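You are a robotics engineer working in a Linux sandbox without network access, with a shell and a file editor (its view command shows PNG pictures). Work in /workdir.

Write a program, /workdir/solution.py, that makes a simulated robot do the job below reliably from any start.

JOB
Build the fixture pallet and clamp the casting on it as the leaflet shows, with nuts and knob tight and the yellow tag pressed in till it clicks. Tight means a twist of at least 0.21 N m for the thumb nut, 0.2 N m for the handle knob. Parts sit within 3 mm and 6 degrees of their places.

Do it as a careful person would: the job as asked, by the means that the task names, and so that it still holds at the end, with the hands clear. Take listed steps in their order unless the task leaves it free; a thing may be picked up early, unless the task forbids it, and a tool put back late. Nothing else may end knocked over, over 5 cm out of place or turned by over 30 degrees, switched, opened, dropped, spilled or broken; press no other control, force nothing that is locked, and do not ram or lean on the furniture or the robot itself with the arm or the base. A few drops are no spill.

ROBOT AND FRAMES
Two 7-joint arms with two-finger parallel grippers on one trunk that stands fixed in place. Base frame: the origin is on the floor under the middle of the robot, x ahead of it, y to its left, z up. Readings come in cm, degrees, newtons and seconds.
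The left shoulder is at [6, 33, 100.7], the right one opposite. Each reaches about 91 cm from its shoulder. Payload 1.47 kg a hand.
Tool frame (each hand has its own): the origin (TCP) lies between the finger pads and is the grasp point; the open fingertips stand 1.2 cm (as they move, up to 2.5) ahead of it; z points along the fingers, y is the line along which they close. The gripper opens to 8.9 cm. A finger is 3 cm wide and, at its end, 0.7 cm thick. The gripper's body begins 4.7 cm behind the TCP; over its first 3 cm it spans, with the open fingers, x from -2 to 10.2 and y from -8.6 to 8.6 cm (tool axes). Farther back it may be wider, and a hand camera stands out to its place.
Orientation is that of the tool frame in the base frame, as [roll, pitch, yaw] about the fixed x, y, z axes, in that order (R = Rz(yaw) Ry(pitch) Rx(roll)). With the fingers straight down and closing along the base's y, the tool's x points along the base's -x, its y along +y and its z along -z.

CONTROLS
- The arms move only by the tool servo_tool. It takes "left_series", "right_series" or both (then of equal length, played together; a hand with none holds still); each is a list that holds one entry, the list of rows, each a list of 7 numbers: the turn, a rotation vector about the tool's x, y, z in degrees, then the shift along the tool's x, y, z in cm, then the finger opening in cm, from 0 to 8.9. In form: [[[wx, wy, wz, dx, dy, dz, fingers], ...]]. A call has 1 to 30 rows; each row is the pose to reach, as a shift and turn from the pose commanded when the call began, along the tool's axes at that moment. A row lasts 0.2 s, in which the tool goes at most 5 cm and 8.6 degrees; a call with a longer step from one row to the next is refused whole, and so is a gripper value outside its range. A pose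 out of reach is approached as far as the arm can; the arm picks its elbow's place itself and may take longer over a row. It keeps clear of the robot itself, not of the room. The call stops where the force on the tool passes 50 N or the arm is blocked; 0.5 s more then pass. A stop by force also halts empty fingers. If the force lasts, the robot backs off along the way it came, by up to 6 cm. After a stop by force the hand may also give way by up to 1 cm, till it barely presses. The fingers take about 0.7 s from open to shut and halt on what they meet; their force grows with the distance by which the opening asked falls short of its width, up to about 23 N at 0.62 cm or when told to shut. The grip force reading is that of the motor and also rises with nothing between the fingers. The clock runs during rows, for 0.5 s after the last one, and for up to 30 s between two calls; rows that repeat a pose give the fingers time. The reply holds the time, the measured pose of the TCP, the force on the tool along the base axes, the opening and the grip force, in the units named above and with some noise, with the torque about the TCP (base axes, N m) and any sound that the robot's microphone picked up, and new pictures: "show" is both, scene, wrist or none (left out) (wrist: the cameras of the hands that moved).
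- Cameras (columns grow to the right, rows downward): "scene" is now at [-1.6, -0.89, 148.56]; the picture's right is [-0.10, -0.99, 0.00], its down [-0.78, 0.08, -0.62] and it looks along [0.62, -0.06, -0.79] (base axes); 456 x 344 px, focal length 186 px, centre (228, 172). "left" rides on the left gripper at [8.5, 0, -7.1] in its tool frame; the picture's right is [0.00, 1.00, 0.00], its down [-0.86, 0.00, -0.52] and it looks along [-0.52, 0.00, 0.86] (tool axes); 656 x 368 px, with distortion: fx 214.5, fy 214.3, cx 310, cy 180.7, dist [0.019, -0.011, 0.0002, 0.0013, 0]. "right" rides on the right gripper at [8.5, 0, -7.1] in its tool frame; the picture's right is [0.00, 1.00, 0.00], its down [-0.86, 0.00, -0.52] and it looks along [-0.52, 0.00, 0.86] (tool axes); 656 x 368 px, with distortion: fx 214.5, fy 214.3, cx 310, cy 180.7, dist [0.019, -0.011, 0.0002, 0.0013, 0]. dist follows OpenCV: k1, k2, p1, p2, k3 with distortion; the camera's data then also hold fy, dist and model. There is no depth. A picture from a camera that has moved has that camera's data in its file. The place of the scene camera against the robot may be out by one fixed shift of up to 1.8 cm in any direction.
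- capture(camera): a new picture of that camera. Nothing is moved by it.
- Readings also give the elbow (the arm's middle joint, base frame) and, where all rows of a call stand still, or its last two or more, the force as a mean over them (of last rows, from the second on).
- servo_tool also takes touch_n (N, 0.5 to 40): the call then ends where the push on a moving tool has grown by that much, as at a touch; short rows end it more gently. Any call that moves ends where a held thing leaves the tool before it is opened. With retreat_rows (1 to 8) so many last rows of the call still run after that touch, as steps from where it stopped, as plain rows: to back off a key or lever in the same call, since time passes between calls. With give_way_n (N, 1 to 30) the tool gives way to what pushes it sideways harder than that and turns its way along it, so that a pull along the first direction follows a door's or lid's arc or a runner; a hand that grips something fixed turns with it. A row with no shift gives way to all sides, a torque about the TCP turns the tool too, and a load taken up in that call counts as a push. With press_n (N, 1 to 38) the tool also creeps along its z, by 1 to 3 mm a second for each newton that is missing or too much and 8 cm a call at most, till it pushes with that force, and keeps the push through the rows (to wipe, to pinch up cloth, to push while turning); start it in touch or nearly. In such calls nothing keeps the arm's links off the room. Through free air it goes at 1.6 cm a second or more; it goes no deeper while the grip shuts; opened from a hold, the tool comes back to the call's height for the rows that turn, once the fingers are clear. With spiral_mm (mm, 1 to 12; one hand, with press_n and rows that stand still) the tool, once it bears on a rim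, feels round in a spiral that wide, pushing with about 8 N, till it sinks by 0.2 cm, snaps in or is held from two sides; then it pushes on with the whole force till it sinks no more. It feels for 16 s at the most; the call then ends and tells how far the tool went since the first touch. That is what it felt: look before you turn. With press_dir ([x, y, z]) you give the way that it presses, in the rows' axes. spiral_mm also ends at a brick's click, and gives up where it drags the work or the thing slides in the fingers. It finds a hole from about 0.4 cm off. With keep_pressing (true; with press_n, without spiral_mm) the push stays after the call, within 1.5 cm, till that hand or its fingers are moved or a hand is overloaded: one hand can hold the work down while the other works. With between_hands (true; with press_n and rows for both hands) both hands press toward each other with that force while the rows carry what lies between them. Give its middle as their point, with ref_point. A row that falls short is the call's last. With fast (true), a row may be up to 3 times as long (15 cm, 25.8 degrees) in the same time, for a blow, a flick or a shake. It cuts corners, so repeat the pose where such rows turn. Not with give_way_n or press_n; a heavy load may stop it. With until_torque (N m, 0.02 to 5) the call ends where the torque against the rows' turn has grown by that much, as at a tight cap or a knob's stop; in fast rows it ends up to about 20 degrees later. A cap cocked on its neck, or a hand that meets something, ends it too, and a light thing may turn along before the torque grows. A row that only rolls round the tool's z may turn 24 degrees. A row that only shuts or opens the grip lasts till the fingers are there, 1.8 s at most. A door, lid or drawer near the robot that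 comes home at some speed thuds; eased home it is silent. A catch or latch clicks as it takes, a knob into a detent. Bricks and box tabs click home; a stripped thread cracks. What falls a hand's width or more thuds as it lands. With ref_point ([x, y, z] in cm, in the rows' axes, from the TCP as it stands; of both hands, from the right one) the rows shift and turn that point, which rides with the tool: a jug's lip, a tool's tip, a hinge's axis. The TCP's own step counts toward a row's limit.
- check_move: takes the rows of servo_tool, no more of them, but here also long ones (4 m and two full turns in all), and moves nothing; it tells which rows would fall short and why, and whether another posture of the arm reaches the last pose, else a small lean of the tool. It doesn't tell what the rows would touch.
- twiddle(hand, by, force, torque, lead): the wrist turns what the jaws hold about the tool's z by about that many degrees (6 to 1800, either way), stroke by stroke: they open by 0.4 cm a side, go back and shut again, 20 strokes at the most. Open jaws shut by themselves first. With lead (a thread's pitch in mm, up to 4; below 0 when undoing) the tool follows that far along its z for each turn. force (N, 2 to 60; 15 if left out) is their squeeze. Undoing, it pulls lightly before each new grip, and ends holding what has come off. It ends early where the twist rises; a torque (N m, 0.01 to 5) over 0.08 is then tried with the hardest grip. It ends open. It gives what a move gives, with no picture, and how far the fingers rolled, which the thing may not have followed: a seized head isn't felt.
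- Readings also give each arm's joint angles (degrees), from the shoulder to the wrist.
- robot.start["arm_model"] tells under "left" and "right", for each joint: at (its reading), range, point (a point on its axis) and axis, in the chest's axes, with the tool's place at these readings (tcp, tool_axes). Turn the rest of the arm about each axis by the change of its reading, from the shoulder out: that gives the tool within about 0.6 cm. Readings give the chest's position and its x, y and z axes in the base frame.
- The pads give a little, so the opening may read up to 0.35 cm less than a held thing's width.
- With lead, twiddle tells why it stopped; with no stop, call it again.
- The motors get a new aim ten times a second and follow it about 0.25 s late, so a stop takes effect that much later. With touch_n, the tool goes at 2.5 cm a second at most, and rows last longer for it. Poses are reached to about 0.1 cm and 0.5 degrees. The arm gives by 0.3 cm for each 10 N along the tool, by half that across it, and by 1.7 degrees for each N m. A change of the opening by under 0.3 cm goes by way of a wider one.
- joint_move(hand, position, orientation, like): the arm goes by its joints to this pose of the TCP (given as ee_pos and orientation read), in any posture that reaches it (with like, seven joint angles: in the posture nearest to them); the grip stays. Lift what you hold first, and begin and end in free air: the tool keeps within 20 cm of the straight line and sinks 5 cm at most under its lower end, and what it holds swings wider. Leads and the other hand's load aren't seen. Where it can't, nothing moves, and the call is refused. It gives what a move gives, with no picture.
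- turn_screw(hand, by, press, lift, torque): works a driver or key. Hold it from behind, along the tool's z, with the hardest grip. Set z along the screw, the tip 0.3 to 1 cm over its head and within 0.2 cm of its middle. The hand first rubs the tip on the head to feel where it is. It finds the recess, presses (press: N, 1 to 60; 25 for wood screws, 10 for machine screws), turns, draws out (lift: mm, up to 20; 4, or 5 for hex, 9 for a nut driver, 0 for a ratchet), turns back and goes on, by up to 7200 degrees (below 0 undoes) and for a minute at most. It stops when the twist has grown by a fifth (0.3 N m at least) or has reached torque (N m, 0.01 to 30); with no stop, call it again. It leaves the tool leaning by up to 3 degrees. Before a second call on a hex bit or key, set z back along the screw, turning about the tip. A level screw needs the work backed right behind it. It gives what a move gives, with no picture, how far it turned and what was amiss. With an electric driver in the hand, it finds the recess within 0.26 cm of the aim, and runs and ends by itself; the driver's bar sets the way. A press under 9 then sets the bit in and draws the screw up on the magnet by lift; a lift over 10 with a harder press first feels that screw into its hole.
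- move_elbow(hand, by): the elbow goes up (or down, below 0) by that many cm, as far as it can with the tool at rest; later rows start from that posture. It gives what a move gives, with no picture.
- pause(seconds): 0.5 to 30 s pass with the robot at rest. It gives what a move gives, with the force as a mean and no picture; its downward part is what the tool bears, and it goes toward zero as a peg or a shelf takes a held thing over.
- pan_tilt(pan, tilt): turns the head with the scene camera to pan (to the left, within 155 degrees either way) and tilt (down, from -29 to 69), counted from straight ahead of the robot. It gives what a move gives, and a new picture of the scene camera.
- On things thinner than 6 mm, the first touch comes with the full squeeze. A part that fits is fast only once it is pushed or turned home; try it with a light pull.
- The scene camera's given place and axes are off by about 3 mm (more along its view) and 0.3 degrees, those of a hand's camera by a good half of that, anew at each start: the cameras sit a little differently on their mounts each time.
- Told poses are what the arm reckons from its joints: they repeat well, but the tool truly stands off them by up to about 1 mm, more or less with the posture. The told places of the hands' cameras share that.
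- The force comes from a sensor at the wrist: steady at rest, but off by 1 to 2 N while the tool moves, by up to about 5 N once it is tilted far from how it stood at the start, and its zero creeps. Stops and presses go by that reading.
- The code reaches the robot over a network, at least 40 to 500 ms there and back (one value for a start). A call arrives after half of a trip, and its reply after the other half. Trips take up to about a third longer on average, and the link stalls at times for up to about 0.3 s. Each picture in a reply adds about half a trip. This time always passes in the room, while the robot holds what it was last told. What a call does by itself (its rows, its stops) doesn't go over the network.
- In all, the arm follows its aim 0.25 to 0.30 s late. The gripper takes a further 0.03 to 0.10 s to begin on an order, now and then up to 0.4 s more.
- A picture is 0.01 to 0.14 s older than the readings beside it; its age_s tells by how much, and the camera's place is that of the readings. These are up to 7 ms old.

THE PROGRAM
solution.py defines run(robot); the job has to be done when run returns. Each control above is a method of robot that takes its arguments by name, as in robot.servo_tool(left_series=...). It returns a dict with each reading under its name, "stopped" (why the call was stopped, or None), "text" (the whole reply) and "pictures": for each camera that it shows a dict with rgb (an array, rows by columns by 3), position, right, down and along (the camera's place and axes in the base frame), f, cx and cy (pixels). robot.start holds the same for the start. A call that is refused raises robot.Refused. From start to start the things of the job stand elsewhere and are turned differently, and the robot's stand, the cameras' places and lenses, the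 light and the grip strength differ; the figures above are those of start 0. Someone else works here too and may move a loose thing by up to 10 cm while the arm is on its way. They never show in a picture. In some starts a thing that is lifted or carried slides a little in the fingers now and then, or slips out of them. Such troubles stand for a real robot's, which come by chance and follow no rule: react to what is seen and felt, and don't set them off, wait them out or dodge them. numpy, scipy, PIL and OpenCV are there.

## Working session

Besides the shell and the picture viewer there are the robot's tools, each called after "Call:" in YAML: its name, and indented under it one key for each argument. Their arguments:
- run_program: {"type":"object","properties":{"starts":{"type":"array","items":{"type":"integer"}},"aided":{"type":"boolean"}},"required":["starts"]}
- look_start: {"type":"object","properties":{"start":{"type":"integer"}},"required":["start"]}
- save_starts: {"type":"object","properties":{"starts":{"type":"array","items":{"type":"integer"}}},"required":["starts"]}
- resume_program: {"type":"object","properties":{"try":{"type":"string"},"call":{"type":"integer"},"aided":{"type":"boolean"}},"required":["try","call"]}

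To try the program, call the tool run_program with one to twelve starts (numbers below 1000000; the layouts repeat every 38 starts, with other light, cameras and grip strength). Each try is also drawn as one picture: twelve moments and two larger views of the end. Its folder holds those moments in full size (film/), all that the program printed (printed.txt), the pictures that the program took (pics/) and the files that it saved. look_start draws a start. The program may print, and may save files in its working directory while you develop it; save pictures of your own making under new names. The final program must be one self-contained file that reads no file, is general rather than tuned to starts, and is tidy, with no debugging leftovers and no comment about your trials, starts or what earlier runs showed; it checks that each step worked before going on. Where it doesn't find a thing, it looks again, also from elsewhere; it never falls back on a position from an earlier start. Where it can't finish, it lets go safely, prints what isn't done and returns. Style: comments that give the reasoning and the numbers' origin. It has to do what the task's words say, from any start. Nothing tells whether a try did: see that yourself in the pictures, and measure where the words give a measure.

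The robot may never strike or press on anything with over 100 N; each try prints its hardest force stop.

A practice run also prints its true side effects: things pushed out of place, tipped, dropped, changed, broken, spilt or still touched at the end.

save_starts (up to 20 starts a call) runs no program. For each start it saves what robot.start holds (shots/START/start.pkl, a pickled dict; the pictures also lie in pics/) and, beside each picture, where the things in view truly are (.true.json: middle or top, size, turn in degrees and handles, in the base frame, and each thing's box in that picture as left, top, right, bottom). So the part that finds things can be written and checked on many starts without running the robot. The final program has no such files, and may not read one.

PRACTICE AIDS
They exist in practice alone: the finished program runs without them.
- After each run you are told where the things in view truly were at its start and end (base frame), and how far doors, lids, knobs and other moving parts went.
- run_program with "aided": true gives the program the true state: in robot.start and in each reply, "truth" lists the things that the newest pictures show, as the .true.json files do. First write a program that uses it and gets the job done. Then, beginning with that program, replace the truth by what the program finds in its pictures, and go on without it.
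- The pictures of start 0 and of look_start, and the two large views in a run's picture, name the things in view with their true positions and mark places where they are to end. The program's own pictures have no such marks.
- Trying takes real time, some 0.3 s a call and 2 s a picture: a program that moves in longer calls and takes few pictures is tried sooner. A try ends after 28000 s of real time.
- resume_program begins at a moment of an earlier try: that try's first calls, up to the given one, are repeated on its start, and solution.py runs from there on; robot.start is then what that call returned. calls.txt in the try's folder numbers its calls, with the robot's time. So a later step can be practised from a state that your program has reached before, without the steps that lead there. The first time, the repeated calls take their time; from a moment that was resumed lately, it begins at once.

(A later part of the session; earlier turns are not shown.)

```bash
cd /workdir; sed -n 255,425p src/8_job.py
```

```text
    def fetch(self, planner, things):
        """Picks up the best of the things; returns the plan that it was picked up for."""
        looked = None
        for _ in range(9):
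            things = [thing for thing in things if thing.pose is not None]
            if not things:
                raise Mishap(f'no {planner.shape.name} is to be seen')
            plan = planner.best(things)
            note('plan', plan)  # dev
            if plan.cost > LAST_RESORT:
                unsure = [thing for thing in things if not (thing.checked or thing.perched or self.world.sure(thing))]
                for thing in unsure:
                    self.confirm(thing, self.look_at(thing.place))
                if unsure or any(map(self.move_aside, planner.in_the_way(things))) or self.nudge(planner, things, plan.cost):
                    continue
            if not np.isfinite(plan.cost):
                if self.lay_anew(planner, things):
                    continue
                for thing in things:        # it may have been seen wrongly
                    thing.checked = 0
                    self.world.blanks.append((thing.shape, thing.place))
                raise Mishap(f'there is no way to grip the {planner.shape.name}')
            arm, thing = self.arms[plan.side], plan.thing
            arm.opening = OPEN
            hover = self.above(arm, plan.grasp)
            far, turned = difference(arm.at, hover)
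            # A picture from where the hand now is cancels most of the arm's and the camera's errors.
            if looked == (thing, arm) and (thing.checked or thing.perched) and far < 6 and turned < 35:
                self.pick(arm, plan)
                return plan
            self.travel(arm, hover, show='wrist')
            if not thing.perched and thing.checked < 2:
                self.confirm(thing, arm.view())
            looked = thing, arm
            things = [thing] if thing.checked or thing.perched else self.world.loose(thing.shape)
        raise Mishap(f'the {planner.shape.name} does not hold still in the pictures')

    def move_aside(self, thing):
        """Puts a thing on a spot where it is out of the way; tells whether there was a way to."""
        planner = Planner(self.world, self.arms, thing.shape)
        possible = planner.best([thing]).cost < LAST_RESORT
        note('aside', thing, possible)  # dev
        if possible:
            self.set_down(self.fetch(planner, [thing]))
        return possible

    def lay_anew(self, planner, things):
        """Takes one of the things as it lies and lets it come to rest in the open; tells whether there was a way to."""
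        plan = min(map(planner.any_grip, things), key=lambda plan: plan.cost)
        note('lay anew', plan.cost, plan.thing)  # dev
        if np.isfinite(plan.cost):
            arm = self.arms[plan.side]
            self.travel(arm, self.above(arm, plan.grasp))
            self.pick(arm, plan)
            self.put_aside(arm)
            self.seek(plan.thing, plan.thing.place)
        return np.isfinite(plan.cost)

    def press(self, arm, tool, force):
        """Brings the shut fingertips down on something that they meet at the pose tool; without a force, just to there."""
        arm.opening = 0
        self.travel(arm, raised(tool, 3))
        arm.settle(raised(tool, 3))
        arm.lower(tool[2, 3] - (force and 0.8 + 0.05 * force), force or 5, tool[2, 3])

    def nudge(self, planner, things, to_beat):
        """Slides one of the things into the open or pushes it over; tells whether there was a way to."""
        stuck = [thing for thing in things if planner.at_start(thing)[1].min() > LAST_RESORT]
        cost, thing, arm, tool, shift, force = min((way for thing in stuck for way in planner.nudges(thing)),
                                                   key=lambda way: way[0], default=[np.inf] * 6)
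        note('nudge', cost, thing, shift)  # dev
        if not cost < to_beat - HOP:
            return False
        self.press(arm, tool, force)
        options = dict(press_n=force, press_dir=(-arm.aim[2, :3]).tolist()) if force else dict(touch_n=10)
        follow({arm: paced([arm.aim, pose(shift) @ arm.aim], 0.5)}, **options)
        arm.aim = arm.at
        self.let_go(arm)
        self.seek(thing, thing.place + shift / 2)
        return True

    def clear_round(self):
        """The sleeves and the casting will stand in the fingers' way, so what lies close by the pallet is moved first."""
        world = self.world
        coming = [Thing(step.shape, world.pallet @ step.seat) for step in STEPS if step.shape in (SLEEVE, CASTING)]
        for thing in world.loose(FINGER) + world.loose(WASHER) + world.loose(NUT):
            if thing.pose is not None and np.linalg.norm(thing.place - world.pallet[:3, 3]) < 22:
                planner, gone = Planner(world, self.arms, thing.shape), world.loose(SLEEVE) + world.loose(CASTING)
                now, later = planner.at_start(thing)[1].min(), planner.at_start(thing, gone, coming)[1].min()
                if later > min(now + 1, 4.5):
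                    self.set_down(self.fetch(planner, [thing]))

    def pick(self, arm, plan):
        thing, grasp, width = plan.thing, plan.grasp, plan.width
        # As wide as there is room for: the closing fingers then make up for an error in the part's place.
        others, openings = self.obstacles(thing), np.minimum(width + CLEARANCE * np.array([7, 4, 2]), OPEN)
        arm.opening = next((opening for opening in openings if others.admit(grasp, width, opening)), openings[-1])
        # Quickly to 1 cm over whatever stands near the fingers, and from there by feel.
        near = raised(grasp, 1 - min(self.obstacles().room(grasp[None], hand_points(width, OPEN)[0], 1.6)[0], -1))
        over = raised(near, max(arm.at[2, 3] - near[2, 3], 0))
        arm.aim, thing.checked, thing.perched = arm.at, 0, False
        follow({arm: np.concatenate([paced([arm.at, over]), [over], paced([over, near], 2.5)])})
        arm.settle(near)
        if arm.lower(grasp[2, 3] + 0.08, 7) > 0.3:
            raise Mishap(f'the fingers met something on the way to the {thing.shape.name}')
        arm.grip(0)
        error = inverse(arm.at) @ grasp
        note('gripped', arm.gap, error[:3, 3], turn_of(error[:3, :3]))  # dev
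        if not -0.4 < arm.gap + SLANT * (thing.shape is CASTING) - width < 0.3:
            self.world.blanks += [(thing.shape, thing.place)] * int(arm.gap < width - 1)
            arm.grip(min(max(width, arm.gap) + 2 * CLEARANCE, OPEN))
            raise Mishap(f'the fingers did not close well on the {thing.shape.name}')
        # The pads centre the part along the closing line and leave it as it lay in their plane.
        arm.hold = pose(error[:3, 3] * (1, 0, 1), turn(turn_of(error[:3, :3]) * Y)) @ plan.hold
        if thing.shape is CASTING:
            arm.hold = arm.hold @ inverse(SAGGING)
        arm.held, arm.width, thing.pose = thing, float(arm.gap), None
        # Slowly at first, since it may be on a pin or in a hole.
        arm.line(raised(arm.aim, {SLEEVE: 4, CASTING: 7}.get(thing.shape, 1.5)), 1.0)

    def still_held(self, arm):
        if arm.held and abs(arm.gap - arm.width) > 0.35:
            raise Mishap(f'the {arm.held.shape.name} slipped from the fingers')

    def carry(self, arm, goal, height):
        """Brings the held part to that height over goal and sees how it sits in the fingers now."""
        self.still_held(arm)
        self.travel(arm, raised(goal, height) @ inverse(arm.hold), show='wrist')
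        self.still_held(arm)
        view = arm.view()
        if arm.held.shape is not CASTING:
            self.check_hold(arm, view)
            return view
        for reach in (0.7, 0.2):        # its sag changes as the hand leans to level it
            T, score = fit(CASTING, arm.at @ arm.hold, [view], np.array([1, 1, 1, 6, 6, 4]) * reach, rounds=12)
            snap(f'casting {score:.2f} {(T - arm.at @ arm.hold)[:3, 3]} {turn_of(T[:3, :3] @ (arm.at @ arm.hold)[:3, :3].T)}', CASTING, T, view)  # dev
            if score < 0.3:
                raise Mishap('the casting is not seen well in the hand')
            arm.hold = inverse(arm.at) @ T
            arm.aim = arm.at
            arm.line(raised(goal, height if reach > 0.5 else 4.5) @ inverse(arm.hold), 1.0, 2.5)
            arm.grip(0, show='wrist')
            view = arm.view()
        arm.hold = inverse(arm.at) @ fit(CASTING, arm.at @ arm.hold, [view], (0.15, 0.15, 0.15, 1, 1, 1), rounds=10)[0]
        return view

    def let_go(self, arm, **options):
        extra, arm.held = 1.8 * SLANT if arm.held and arm.held.shape is CASTING else 0.1, None
        arm.grip(min(arm.gap + 2 * CLEARANCE + extra, OPEN))
        self.withdraw(arm)
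        arm.grip(OPEN, **options)

    def poise(self, arm, goal, height):
        """Lines the held part up over goal, at least that high; returns the tool's pose with the part at goal."""
        tool = goal @ inverse(arm.hold)
        arm.settle(raised(tool, max(arm.at[2, 3] - tool[2, 3], height)))
        return tool

    def set_down(self, plan):
        """Puts the held part on a free spot, to be gripped anew."""
        arm, thing = self.arms[plan.side], plan.thing
        self.carry(arm, plan.goal, SLIDE)
        height = self.poise(arm, plan.goal, 1)[2, 3]
        arm.lower(height - 0.3, 4, height)
        thing.pose = self.world.settled(thing.shape, pose((arm.at @ arm.hold)[None, :3, 3], plan.goal[:3, :3]))[0]
        thing.leaning, thing.moved = False, True
        self.let_go(arm)

    def insert(self, arm, step, seat):
        """Lowers the held part into its bush or onto its stud; tells whether it was felt to go all the way."""
        height = self.poise(arm, seat, step.entry + 1)[2, 3]
```

```bash
cd /workdir; cat src/6_arm.py
```

```text
# ---------------------------------------------------------------- the arms

SHOULDERS = {'left': np.array([6, 33, 100.7]), 'right': np.array([6, -33, 100.7])}
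DOWN = np.diag([-1., 1., -1.])      # the tool pointing straight down
OPEN = 8.9
LAST_RESORT = 20    # the cost of a pose with the arm or the wrist almost straight, against about 1 for an awkward one
# Parked further in, the upper arm would have to pass through the vertical, where the shoulder joints wind up.
PARKED = {'left': pose((52, 62, 105), turn(Z * 180) @ DOWN), 'right': pose((52, -62, 105), turn(Z * 180) @ DOWN)}
RELAXED = [-32, 15, 0, 95, 0, 80, -32]      # about the joints there


class Mishap(Exception):
    """Something went wrong that looking again and another try may mend."""


def posture(side, T):
    """For tool poses, with the elbow up: the wrist's distance from the shoulder, its bend and its roll.

    The lengths are those of robot.start['arm_model']: upper arm 35.1, forearm 29.8 (cranked by 12.7 degrees),
    and the tool 24.7 ahead of the wrist and 7.6 beside it.
    """
    z = T[..., :3, 2]
    flange = T[..., :3, 3] - 24.7 * z - SHOULDERS[side]
    beside = unit((flange + 20 * z) * (1, 1, 0))
    for _ in range(6):
        wrist = flange - 7.6 * beside
        distance = np.linalg.norm(wrist, axis=-1, keepdims=True)
        corner = np.arccos(np.clip((35.1 ** 2 + distance ** 2 - 29.8 ** 2) / (2 * 35.1 * distance), -1, 1))
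        slope = np.arcsin(wrist[..., 2:] / distance) - corner - np.radians(12.7)
        forearm = unit(wrist * (1, 1, 0)) * np.cos(slope) + Z * np.sin(slope)
        beside = unit(forearm - np.sum(forearm * z, -1, keepdims=True) * z)
    # Where the wrist would have to bend backwards, the arm keeps it about straight and swings its elbow.
    forwards = unit(flange - np.sum(flange * z, -1, keepdims=True) * z)
    bent = np.sum(beside * forwards, -1) > 0
    beside = np.where(bent[..., None], beside, forwards)
    return (np.linalg.norm(flange - 7.6 * beside, axis=-1), angle(forearm, z) * bent,
            bearing(np.einsum('...i,...ij->...j', beside, T[..., :3, :3])))


def strain(side, T, obstacles=None):
    """0 for easy tool poses, rising towards the stretched arm, the straight wrist and the roll's stops; inf beyond.

    Where the tool leans outwards, the wrist's joint may hang under its axis. It is 6.5 thick and must clear the obstacles.
    """
    distance, bend, roll = posture(side, T)
    behind = T[..., 0, 3] - 24.7 * T[..., 0, 2]      # how far the wrist stays from the trunk
    possible = (distance < 64) & (distance > 17) & (bend < 150) & (abs(roll) < 166) & (behind > 20)
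    cost = 1.5 * ramp(distance, 58, 63) ** 2 + ramp(-bend, -38, -18) ** 2 + 0.5 * ramp(abs(roll), 130, 166) ** 2 \
        + ramp(-distance, -24, -17) + ramp(-behind, -26, -20) + LAST_RESORT * ((distance > 63) | (bend < 18))
    if obstacles:
        z = T[..., :3, 2]
        wrist = T[..., :3, 3] - 24.7 * z - 7.6 * unit(Z - z[..., 2:] * z)
        cost += LAST_RESORT * ((z[..., 2] > -0.9) & (bend < 60) & (wrist[..., 2] - 6.5 < obstacles.top(wrist, 6.4)))
    return np.where(possible, cost, np.inf)


def reaching(side, place, lean, roll):
    """Tool axes that lean outwards from the shoulder; at a roll of 0 the camera is on the far side."""
    outwards = bearing(place - SHOULDERS[side])
    return turn(Z * outwards) @ turn(np.multiply.outer(lean, -Y)) @ turn(np.multiply.outer(np.add(roll, 180), Z)) @ DOWN


def raised(T, by):
    return pose(T[..., :3, 3] + np.multiply.outer(by, Z), T[..., :3, :3])


def difference(a, b):
    """The distance and the angle between poses."""
    cosine = (np.sum(a[..., :3, :3] * b[..., :3, :3], (-1, -2)) - 1) / 2
    return np.linalg.norm(a[..., :3, 3] - b[..., :3, 3], axis=-1), np.degrees(np.arccos(np.clip(cosine, -1, 1)))


def paced(waypoints, step=4.5, swing=8.0, ease=True):
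    """One pose a row along the waypoints, at most step and swing apart; with ease it starts and ends slowly."""
    waypoints = np.array(waypoints)
    distance, turned = difference(waypoints[:-1], waypoints[1:])
    times = np.r_[0, np.cumsum(np.maximum(distance / step, turned / swing) + 1e-6)]
    shares = np.ones(int(np.ceil(times[-1] + (1.2 if ease and times[-1] > 0.4 else 0))))
    shares[[0, -1]] = 0.4 if ease else 1
    when = np.minimum(np.cumsum(shares) / shares.sum() * times[-1], times[-1])
    places = np.transpose([np.interp(when, times, waypoints[:, i, 3]) for i in range(3)])
    return pose(places, Slerp(times, Rotation.from_matrix(waypoints[:, :3, :3]))(when).as_matrix())


def follow(paths, **options):
    """Moves arms together, each along its poses, in as few calls as the limits on rows allow."""
    length = max(map(len, paths.values()))
    paths = {arm: np.concatenate([path, path[[-1] * (length - len(path))]]) for arm, path in paths.items()}
    show, done = options.pop('show', 'none'), 0
    while done < length:
        rows = {arm: arm.rows(path[done:done + 30]) for arm, path in paths.items()}
        # Towards half a turn, rotation vectors run faster than the tool turns.
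        steps = np.max([np.linalg.norm(np.diff(r[:, :3], axis=0), axis=1) for r in rows.values()], 0)
        count = 1 + np.argmax(np.r_[steps, 9] > 8.5)
        reply = next(iter(paths)).robot.servo_tool(
            **{arm.side + '_series': [r[:count].tolist()] for arm, r in rows.items()},
            show=show if done + count == length else 'none', **options)
        short = 'out of reach' in reply['text']
        for arm, path in paths.items():
            arm.read(reply)
            if not (reply['stopped'] or short):
                arm.aim = path[done + count - 1]
            elif 'touch_n' in options or 'until_torque' in options:     # the aim stays on the way, as far as the tool got
                way = paced([arm.aim, *path[done:done + count]], 0.02, 0.3, False)
                arm.aim = way[np.dot((1, 0.03), difference(way, arm.at)).argmin()]
            else:
                arm.aim = arm.at
        if reply['stopped'] or short:
            break
        done += count
    return reply


class Arm:
    """at is the tool's measured pose and aim the pose last asked for; they differ where the tool bears on something."""

    def __init__(self, robot, side, sounds):
        self.robot, self.side, self.sounds = robot, side, sounds
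        self.mount, self.error = np.eye(4), np.zeros(3)     # from the calibration
        self.opening = OPEN
        self.held = self.hold = self.width = None           # the thing in the hand, its pose in the tool frame, the gap
        self.read(robot.start)
        self.aim = self.at

    def read(self, reply):
        place, orientation, self.force, self.torque, self.gap, self.joints = (
            np.array(reply[f'{self.side}_{name}'], float)
            for name in ('ee_pos', 'orientation', 'force', 'torque', 'finger_gap', 'joint angles'))
        self.at = pose(place - self.error, Rotation.from_euler('xyz', orientation, degrees=True).as_matrix())
        self.roll = self.joints[6] if self.side == 'left' else -self.joints[6]
        self.reply = reply
        self.sounds += re.findall('snap|pop', ' '.join(re.findall('^heard.*', reply['text'], re.MULTILINE)))

    def rows(self, poses):
        local = inverse(self.aim) @ poses
        return np.c_[turn_of(local[:, :3, :3]), local[:, :3, 3], np.full(len(poses), self.opening)]

    def view(self):
        """The picture of the last reply, or a new one."""
        pictures = self.reply.get('pictures') or {}
        picture = pictures.get(self.side) or self.robot.capture(camera=self.side)['pictures'][self.side]
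        view = View(picture, self.mount, float(self.gap))
        view.told[:3, 3] -= self.error
        return view

    def way_to(self, goal):
        """Poses about 2 cm apart from here to goal, turning the way round that the wrist's stops allow."""
        ends = np.array([self.at, goal])
        leans = align(-Z, ends[:, :3, 2])
        yaws = bearing((turn(-leans) @ ends[:, :3, :3] @ DOWN)[:, :, 0])
        swept = np.diff(bearing(ends[:, :3, 3] - SHOULDERS[self.side]))[0] + posture(self.side, goal)[2] - self.roll
        yaws[1] = yaws[0] + swept + wrap(yaws[1] - yaws[0] - swept)
        t = np.linspace(0, 1, 2 + int(max(difference(*ends)[0] / 2, abs(yaws[1] - yaws[0]) / 6, difference(*ends)[1] / 4)))
        mix = np.c_[1 - t, t]
        return pose(mix @ ends[:, :3, 3], turn(mix @ leans) @ turn(np.outer(mix @ yaws, Z)) @ DOWN)

    def line(self, goal, step=3.0, swing=8.0, **options):
        """Straight to goal, starting from the pose last asked for. Tells whether it was stopped."""
        return bool(follow({self: paced([self.aim, goal], step, swing, 'touch_n' not in options)}, **options)['stopped'])

    def settle(self, goal):
        """In free air: brings the measured pose to goal. The servo scatters by 0.06 cm, so finer tries gain nothing."""
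        for within in (0.05, 0.14, 0.2):
            distance, turned = difference(self.at, goal)
            self.aim = self.at
            if distance < within and turned < 7 * within:
                return
            if self.line(goal, 1.5, 4.0):
                raise Mishap(f'the {self.side} hand met something')
        if difference(self.at, goal)[0] > 0.25:
            raise Mishap(f'the {self.side} arm does not get there')

    def grip(self, opening, **options):
        self.opening = opening
        follow({self: np.array([self.aim])}, **options)

    def lower(self, height, force=5, rim=-np.inf):
        """Lowers the tool to that height or till it bears on something; returns how far above the height it stays.

        A stop comes 0.25 s late, so it goes slowly at the end and about the height of a rim that it may meet.
        The moving sensor gives false touches, and a chamfer first feels like a stop. So it goes on, from where it
        was pushed aside to, for as long as it gains depth.
        """
        for tries in range(8):
            before, heights = self.at[2, 3], [self.aim[2, 3]]
            while len(heights) < 2 or heights[-1] > height:
                step = min(0.5, max(0.25, heights[-1] - height - 0.4), max(0.12, abs(heights[-1] - rim) - 0.35))
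                heights.append(max(heights[-1] - step, height - 0.08))
            place = (self.at if tries else self.aim)[:2, 3]
            stopped = follow({self: pose([(*place, z) for z in heights[1:]], self.aim[:3, :3])}, touch_n=force)['stopped']
            if not stopped or self.at[2, 3] < height + 0.1 or before - self.at[2, 3] < 0.06:
                break
        return self.at[2, 3] - height

    def feel_round(self):
        """Presses down in a spiral. Tells whether the held part found its hole or stud, or was already held by it."""
        reply = follow({self: np.array([self.aim] * 2)}, press_n=6, spiral_mm=3, press_dir=(-self.aim[2, :3]).tolist())
        self.aim = self.at
        return 'it sank and bears again' in reply['text']

    def twist(self, middle):
        """The torque on the tool about the vertical through middle, in N m."""
        return self.torque[2] + np.cross((self.at[:3, 3] - middle) / 100, self.force)[2]

    def relax(self):
        """From the parked pose, back to the relaxed posture; it stays as it is if no way there is found.

        The arm picks its elbow's place itself, and over many moves the shoulder's joints wind up against each other.
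        """
        for _ in range(3):
            if max(abs(self.joints - RELAXED)) > 50:
                with contextlib.suppress(self.robot.Refused):
                    self.read(self.robot.joint_move(hand=self.side, position=PARKED[self.side][:3, 3].tolist(),
                                                    orientation=[180, 0, 0], like=RELAXED))
                    self.aim = self.at
                    note('unwound', self.side, self.joints)  # dev

    def swivel(self, middle, degrees, sink=0.0, pace=24.0, **options):
        """Turns the tool clockwise about the vertical through middle. Returns how far it got, and whether it was stopped."""
        start = self.aim
        if angle(start[:3, 2], -Z) < 0.7 and np.linalg.norm((start[:3, 3] - middle)[:2]) < 0.02 and not sink:
            # Rows that only roll may be three times as long as others.
            angles, roll = np.linspace(0, degrees, 1 + int(np.ceil(abs(degrees) / pace)))[1:], self.roll
            rows = [[0, 0, float(a), 0, 0, 0, self.opening] for a in angles]
            self.read(self.robot.servo_tool(**{self.side + '_series': [rows]}, **options))
            turned = roll - self.roll if self.reply['stopped'] else degrees
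            self.aim = start @ spin(Z, turned)
        else:
            shares = np.linspace(0, 1, 1 + int(np.ceil(abs(degrees) / min(pace, 8))))[1:]
            path = pose(middle - np.outer(shares, sink * Z)) @ spin(Z, -degrees * shares) @ pose(-middle) @ start
            follow({self: path}, **options)
            turned = degrees * shares[difference(path, self.aim)[1].argmin()]
        return turned, bool(self.reply['stopped'])
```

```bash
cd /workdir; sed -n 1,300p src/5_find.py
```

```text
# ---------------------------------------------------------------- the table and what lies on it

# The studs in the pallet's frame: x, y and the height of the tip over the plate.
CENTRE_STUD, HANDLE_STUD = np.array([0, 0, 8.45]), np.array([-15.2, 0, 2.75])
CLAMP_STUDS = np.array([[9.5, 7.55, 11.55], [-9.5, -7.55, 11.55]])
DOWELS = np.array([[-15.2, 3.2, 0.9], [-15.2, -3.2, 0.9]])
TONGUE = -0.3           # the top of the pallet's tongue against the plate
# The pallet's base, tongue and plate: from x, to x, half the width and the top's height.
PALLET_BLOCKS = [(0, 14.3, 5.5, TABLE + 1.8), (-17.7, 0, 4.6, PLATE + TONGUE), (-12.5, 12.5, 8.75, PLATE)]
CELL = 0.2              # of the height map

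UPRIGHT, LYING, ON_SIDE, INVERTED = np.eye(3), turn(Y * 90), turn(X * 90), turn(X * 180)
PROPPED = turn(Y * 61)      # a nut or the tag on the rims of both its head and its stem
ON_BEVEL = turn(Y * 131)    # the knob on the bevel of its head
# How each part can rest: its axes, and the turn about the vertical after which it looks the same (0: any turn).
RESTS = {
    POST: [(UPRIGHT, 0), (LYING, 360), (INVERTED, 0)],
    TAG: [(UPRIGHT, 0), (INVERTED, 0), (LYING, 360), (PROPPED, 360)],
    DATUM: [(UPRIGHT, 0), (LYING, 360)],
    PILLAR: [(UPRIGHT, 0), (LYING, 180)],
    SPIGOT: [(UPRIGHT, 0), (INVERTED, 0)],
    NUT: [(UPRIGHT, 0), (LYING, 360), (INVERTED, 0), (PROPPED, 360)],
    BLOCK: [(UPRIGHT, 180), (ON_SIDE, 180)],
    KNOB: [(UPRIGHT, 0), (INVERTED, 0), (LYING, 360), (ON_BEVEL, 360)],
    SLEEVE: [(UPRIGHT, 0), (LYING, 180)],
    CASTING: [(UPRIGHT, 36)],
    FINGER: [(UPRIGHT, 360), (ON_SIDE, 360)],
    WASHER: [(UPRIGHT, 0)],
}
# The rests in which the longer parts may come to lie across something.
FLATTEST = {shape: RESTS[shape][1:2] for shape in (POST, DATUM, PILLAR, SLEEVE)} \
    | {shape: RESTS[shape][:1] for shape in (SPIGOT, BLOCK, CASTING, FINGER)}
# The merit that a part usually exceeds when it is fitted in the right attitude.
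SURE = {POST: 0.5, TAG: 0.55, DATUM: 0.5, PILLAR: 0.7, SPIGOT: 0.65, NUT: 0.58, BLOCK: 0.6, KNOB: 0.42, SLEEVE: 0.55,
        CASTING: 0.65, FINGER: 0.62, WASHER: 0.7}
INVENTORY = [POST] * 4 + [NUT] * 3 + [SLEEVE, FINGER, WASHER] * 2 + [TAG, DATUM, PILLAR, SPIGOT, BLOCK, KNOB, CASTING]


class Thing:
    def __init__(self, shape, T=None, merit=0.0):
        self.shape, self.pose, self.merit = shape, T, merit
        self.leaning = self.perched = False     # on an edge; part of the way down its bush or stud
        self.moved = self.placed = False
        self.checked = 0    # 1 after a close look; 2 if that was doubted, but it was then found in the same place again

    @property
    def place(self):
        return self.pose[:3, 3]


class Comparison:
    """Tells where the table looks different now than in the first survey, from maps of it with cells of 0.3."""

    def __init__(self, world, views):
        self.corner = world.pallet @ pose((-25, -62, 0))
        self.places = apply(self.corner, 0.3 * grid(np.arange(190), np.arange(414), [0]))
        self.places[:, 2] = world.floor(self.places, CASTING) + 0.4
        self.before = [self.chart(view) for view in views]

    def chart(self, view):
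        """Each place's hue and brightness against its surroundings, and whether the view shows it from near enough."""
        u, v, depth = (a.reshape(190, -1) for a in view.project(self.places))
        shown = np.float32(sample(view.free, u, v) * (depth > 3) * (np.linalg.norm(self.places - view.eye, axis=1) < 45).reshape(u.shape))
        colours = sample(view.balanced(), u, v) * shown[..., None] * np.float32([3, 3, 1])
        return colours - blur(colours, 10) / (blur(shown, 10)[..., None] + 1e-3), shown

    @functools.lru_cache(20)
    def change(self, view):
        """The difference from the likest of the earlier pictures, from 0 for their grain to 1; also 1 where it can't tell."""
        (colours, shown), least = self.chart(view), np.ones((190, 414), np.float32)
        for earlier, shown_then in self.before:
            both = shown * shown_then
            if both.any():
                differs = blur(np.minimum(abs(colours - earlier).sum(2), 0.4) * both, 2) / (blur(both, 2) + 1e-3)
                least = np.minimum(least, np.where(both > 0, differs, 1))
        return ramp(least - (np.percentile(least[least < 1], 30) if least.min() < 1 else 0), 0.04, 0.12)

    def novelty(self, points, views):
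        """What has really come there shows in all of the views."""
        x, y, _ = np.moveaxis(np.round(apply(inverse(self.corner), points) / 0.3).astype(int), -1, 0)
        return np.min([self.change(view).take(414 * x + y, mode='clip') for view in views], 0)


class World:
    """What is known of the table: the pallet, the rack, the leaflet and the parts."""

    def __init__(self, pallet):
        self.pallet, self.rack, self.leaflet = pallet, None, None
        self.things = [Thing(shape) for shape in INVENTORY]
        self.blanks = []        # (shape, place) where a closer look showed no such part
        self.comparison, self.first_places = None, {}

    def on_pallet(self, point):
        return apply(self.pallet, [point])[0]

    def others(self, thing=None):
        return [other for other in self.things if other.pose is not None and other is not thing]

    def loose(self, shape=None):
        return [thing for thing in self.things if not thing.placed and shape in (None, thing.shape)]

    def on_rack(self, places):
        return apply(self.rack, np.pad(places, ((0, 0), (0, 1))))

    def on_table(self, points, margin=0):
        """The table runs from 24.5 before the pallet's middle and 60 to either side; the leaflet closes it off."""
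        x, y, _ = np.moveaxis(apply(inverse(self.pallet), points), -1, 0)
        inside = (x > margin - 24.5) & (x < 32) & (abs(y) < 60 - margin)
        if self.leaflet is not None:
            q = apply(inverse(self.leaflet), points)
            inside &= (q[..., 2] > margin) | (abs(q[..., 1]) > 23.5 + margin)
        return inside

    def floor(self, points, shape=None):
        """The height of the table, rack, pallet or casting that a part of that shape would rest on at points."""
        x, y, _ = np.moveaxis(apply(inverse(self.pallet), points), -1, 0)
        height = np.full(x.shape, TABLE)
        for near, far, half, top in PALLET_BLOCKS:
            height = np.where((x > near) & (x < far) & (abs(y) < half), top, height)
        if self.rack is not None:
            q = apply(inverse(self.rack), points)
            height = np.where((abs(q[..., 0]) < 15.5) & (abs(q[..., 1]) < 13.5), TABLE + 1.6, height)
        casting = self.things[-1]
        if casting.pose is not None and shape is not CASTING:
            inside = np.linalg.norm(points[..., :2] - casting.place[:2], axis=-1) < 9.1
            height = np.where(inside, casting.place[2] - 1.2, height)
        return height

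    def gap(self, shape, poses, ground=None):
        """How far the part hangs over what is under it (below 0: sinks in). Stems and washers may be in the rack.

        ground is a height map, for a part that may also lean on others.
        """
        inner = apply(poses, shape.surface * (0.9, 0.9, 1))     # a hair's overlap with an edge bears nothing
        gap = (apply(poses, shape.surface)[..., 2] - (ground.top(inner, 0) if ground else self.floor(inner, shape))).min(-1)
        if self.rack is not None:
            local = apply(inverse(self.rack), poses[:, :3, 3])[:, None, :2]
            upright = poses[:, 2, 2] > 0.97
            if shape in (POST, TAG, DATUM):
                gap += (shape.solids[0][1] - shape.low) * (upright & (np.linalg.norm(local - RACK_HOLES, axis=2).min(1) < 0.6))
            if shape is WASHER:     # the pins have a collar 0.8 high
                gap -= 0.8 * (np.linalg.norm(local - RACK_PINS, axis=2).min(1) < 0.6)
        return gap

    def settled(self, shape, poses, ground=None):
        return pose(poses[:, :3, 3] - np.outer(self.gap(shape, poses, ground), Z), poses[:, :3, :3])

    def unsteady(self, shape, poses, ground):
        """The penalty on a leaning part: 0.05 for what so much freedom gains by chance, and more if it hangs in the air,
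        sinks in or has nothing to lean on.
        """
        points = apply(poses, shape.surface)
        heights = points[..., 2]
        leans = np.where(heights < ground.top(points, 0.4) + 0.25, heights, 0).max(1) > heights.min(1) + 0.4
        return 0.05 + 0.4 * np.maximum(abs(self.gap(shape, poses, ground)) - 0.15, 0) + 0.1 * ~leans

    def find_rack(self, views):
        places = grid(span(-25, 25, 2), span(-55, 55, 2), [TABLE + 0.8 - PLATE])
        poses = self.pallet @ pose(places)
        start = poses[match(RACK, poses, views, 3, 4)[1].argmax()]
        start, _ = fit(RACK, start, views, (2, 2, 0, 0, 0, 5))
        self.rack, score = fit(RACK, start, views, (0.4, 0.4, 0, 0, 0, 1.5))
        if score < 0.25:
            self.rack = None
        return self.rack is not None

    def find_leaflet(self, views, scene):
        """It stands behind the pallet, leaning back by 30 degrees; the head sees all of it, the hands its foot."""
        sheet = spin(Y, -60) @ pose((15.9, 0, 0))
        starts = grid(span(12, 34, 1), span(-36, 36, 1.5), span(-20, 20, 4))
        poses = self.pallet @ pose(np.c_[starts[:, :2], np.full(len(starts), TABLE - PLATE)],
                                   turn(np.outer(starts[:, 2], Z))) @ sheet
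        best = poses[np.argsort(-merit(LEAFLET, poses, [scene], 1.5, 2))[:200]]
        start = best[merit(LEAFLET, best, views + [scene], 3, 2).argmax()]
        self.leaflet, score = fit(LEAFLET, start, views + [scene], (1, 1.2, 0, 0, 0, 3), rounds=9)
        return score

    def studs(self):
        return apply(self.pallet, np.vstack([CENTRE_STUD, HANDLE_STUD, CLAMP_STUDS, DOWELS]))

    def heights(self, without=(), also=()):
        """A map of the top of everything; cell (i, j) lies at x = i CELL, y = j CELL - 100."""
        top = np.full((int(130 / CELL), int(200 / CELL)), TABLE, np.float32)

        def cover(points, height):
            outline = cv2.convexHull(np.round((points[:, 1::-1] + (100, 0)) / CELL).astype(np.int32))
            x, y, w, h = cv2.boundingRect(outline)
            patch = top[max(y, 0):y + h, max(x, 0):x + w]
            mask = np.zeros(patch.shape, np.uint8)
            if mask.size:
                cv2.fillConvexPoly(mask, outline - np.int32([max(x, 0), max(y, 0)]), 1)
                patch[mask > 0] = np.maximum(patch[mask > 0], height)

        for near, far, half, height in PALLET_BLOCKS:
            cover(apply(self.pallet, grid((near, far), (-half, half), [0])), height)
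        for sign in (1, -1):        # what stands on the neighbouring tables
            cover(apply(self.pallet, grid((-25, 50), (70 * sign, 80 * sign), [0])), TABLE + 22)
        for x, y, z in self.studs():
            cover(circle(0.4, 0, 8, x, y), z)
        if self.rack is not None:
            cover(apply(self.rack, grid((-15.5, 15.5), (-13.5, 13.5), [0])), TABLE + 1.6)
            for x, y in RACK_PINS:
                cover(apply(self.rack, circle(0.4, 0, 8, x, y)), TABLE + (2.9 if x < 0 else 5.0))
        if self.leaflet is not None:
            for up in span(-15.5, 15.5, 1.0):       # in strips, with 0.5 to spare and the stand behind
                strip = apply(self.leaflet, grid([up], (-21.5, 21.5), [0.5]))
                cover(np.vstack([strip, strip + 12 * unit(self.leaflet[:3, 0] * (1, 1, 0))]), strip[0, 2] + 0.9)
        for thing in self.things + list(also):
            if thing.pose is None or thing in without:
                continue
            if thing.shape is CASTING:
                for a in range(0, 360, 6):
                    for inner, height in ((9.0, 1.7), (8.0, -0.4)):     # the wall thickens towards the floor
                        cover(apply(thing.pose @ spin(Z, a), grid((inner, 10.1), (-0.6, 0.6), [0])), thing.place[2] + height)
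                for x, y, _ in LUGS:
                    cover(apply(thing.pose, circle(0.65, 1.7, 8, x, y)), thing.place[2] + 1.7)
                cover(apply(thing.pose, circle(9.1, 0, 40)), thing.place[2] - 1.2)
                cover(apply(thing.pose, circle(4.75, 0, 24)), thing.place[2] - 0.8)
                continue
            for size, low, high in thing.shape.solids + ([(0.87, 1, 2.7)] if thing.shape.ball else []):
                points = apply(thing.pose, grid((-size[0], size[0]), (-size[1], size[1]), (low, high)) if np.ndim(size)
                               else np.vstack([circle(size, low, 16), circle(size, high, 16)]))
                cover(points, points[:, 2].max())
        return top

    def hide(self, views, others):
        """Marks in the views what the tall ones among the other parts cover."""
        bodies = [apply(thing.pose, thing.shape.surface[::3]) for thing in others if thing.shape is not CASTING]
        bodies = [points for points in bodies if points[:, 2].max() > TABLE + 4]
        for view in views:
            view.hide(bodies)

    def screened(self, place, eye):
        """Whether the plate is in the line of sight."""
        return place[2] < PLATE and self.floor(place + (eye - place) * (PLATE - place[2]) / (eye[2] - place[2]), CASTING) == PLATE

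    def possible(self, shape, poses, others):
        """Which poses lie on the table and clear of the studs, of the other parts and of the rack's and pallet's sides."""
        points = apply(poses, shape.inside[::2])
        clear = self.on_table(poses[:, None, :3, 3]) & (points[..., 2] > self.floor(points, shape) - 0.1)
        for other in others:
            if np.linalg.norm(poses[:, :3, 3] - other.place, axis=1).min() < shape.radius + other.shape.radius + 1:
                local = apply(inverse(other.pose), points)
                clear &= ~other.shape.holds(local, 0.15)
                if other.shape is CASTING:      # something may have fallen into it, but not into its wall
                    clear &= (abs(np.hypot(local[..., 0], local[..., 1]) - 9.6) > 1.3) | (local[..., 2] < -3)
        if shape.round:     # lying, it can't have a stud or a dowel through it
            feet = apply(inverse(poses), np.c_[self.studs()[:, :2], np.full(6, PLATE + 0.7)])
            clear &= ~shape.holds(feet).any(1, keepdims=True) | (abs(poses[:, 2, 2:3]) > 0.5)
        pins = self.studs()[:4, :2]
        if self.rack is not None and shape not in (WASHER, SLEEVE):
            pins = np.vstack([pins, self.on_rack(RACK_PINS)[:, :2]])
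        apart_by = np.linalg.norm(poses[:, None, :2, 3] - pins, axis=2).min(1)
        low = apply(poses, shape.surface[::4])[..., 2].min(1) < np.maximum(self.floor(poses[:, :3, 3], shape), PLATE) + 1
        return clear.all(1) & low & ((apart_by > 0.9) | (poses[:, 2, 3] > PLATE + 3))

    def refine(self, shape, start, views, slack=0.4, ground=None):
        """Fits a part near start: resting as it is there or, given the ground, in any attitude that touches that."""
        views = nearest([view for view in views if not self.screened(start[:3, 3], view.eye)], start[:3, 3])
        if not views:
            return start, -1.0
        swing = np.degrees(slack / shape.radius) * 1.2
        if ground:
            return fit(shape, start, views, (slack, slack, slack, swing, swing, 0 if shape.round else swing), start[:3, :3],
                       rounds=9, cost=lambda poses: self.unsteady(shape, poses, ground))
        still = shape.round and abs(start[2, 2]) > 0.99
        for _ in range(2):      # once more if it turns out to stand on something else
            T, score = fit(shape, start, views, (slack, slack, 0, 0, 0, 0 if still else swing))
            start = self.settled(shape, T[None])[0]
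            if abs(start[2, 3] - T[2, 3]) < 0.1:
                return T, score
        return T, score - 0.1

    def work_out(self, shape, start, views, ground, has_ends):
        """Like refine, from more starts if there is some hope: a part is easily seen the wrong way round, and an edge
        taken for its shadow's or for the next one of the part.
        """
        def best_of(starts, slack):
            return max([(T, score)] + [self.refine(shape, other, views, slack, ground) for other in starts], key=lambda r: r[1])

        T, score = self.refine(shape, start, views, ground=ground)
        if (has_ends or shape in (NUT, TAG, KNOB)) and score > 0.2:
            T, score = best_of(lookalikes(shape, T), 0.4)
        if 0.25 < score < SURE[shape] + 0.1:
            T, score = best_of(pose(np.vstack([np.zeros(3), circle(0.6, 0, 4) @ turn(Z * bearing(T[:3, 0] + T[:3, 2])).T])) @ T, 0.25)
        return T, score

    def sure(self, thing):
        """Whether a thing fits well, and is not a small one so near an edge that it may be leaning on it."""
        edge = np.ptp(self.floor(apply(thing.pose, thing.shape.surface * 1.35))) > 0.5
        return thing.merit > SURE[thing.shape] and not (edge and thing.shape in (NUT, TAG, FINGER))

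    def lean(self, thing, views, ground):
        """Tries whether a part that fits poorly at rest fits better leaning, as against the rack's edge."""
        shape = thing.shape
        views = nearest(views, thing.place)
        poses = pose(thing.place + RANDOM.normal(0, 0.5, (2500, 3)), Rotation.random(2500, RANDOM).as_matrix())
        poses = self.settled(shape, poses, ground)
        poses = poses[np.argsort(-merit(shape, poses, views, 1.5, 2))]
```

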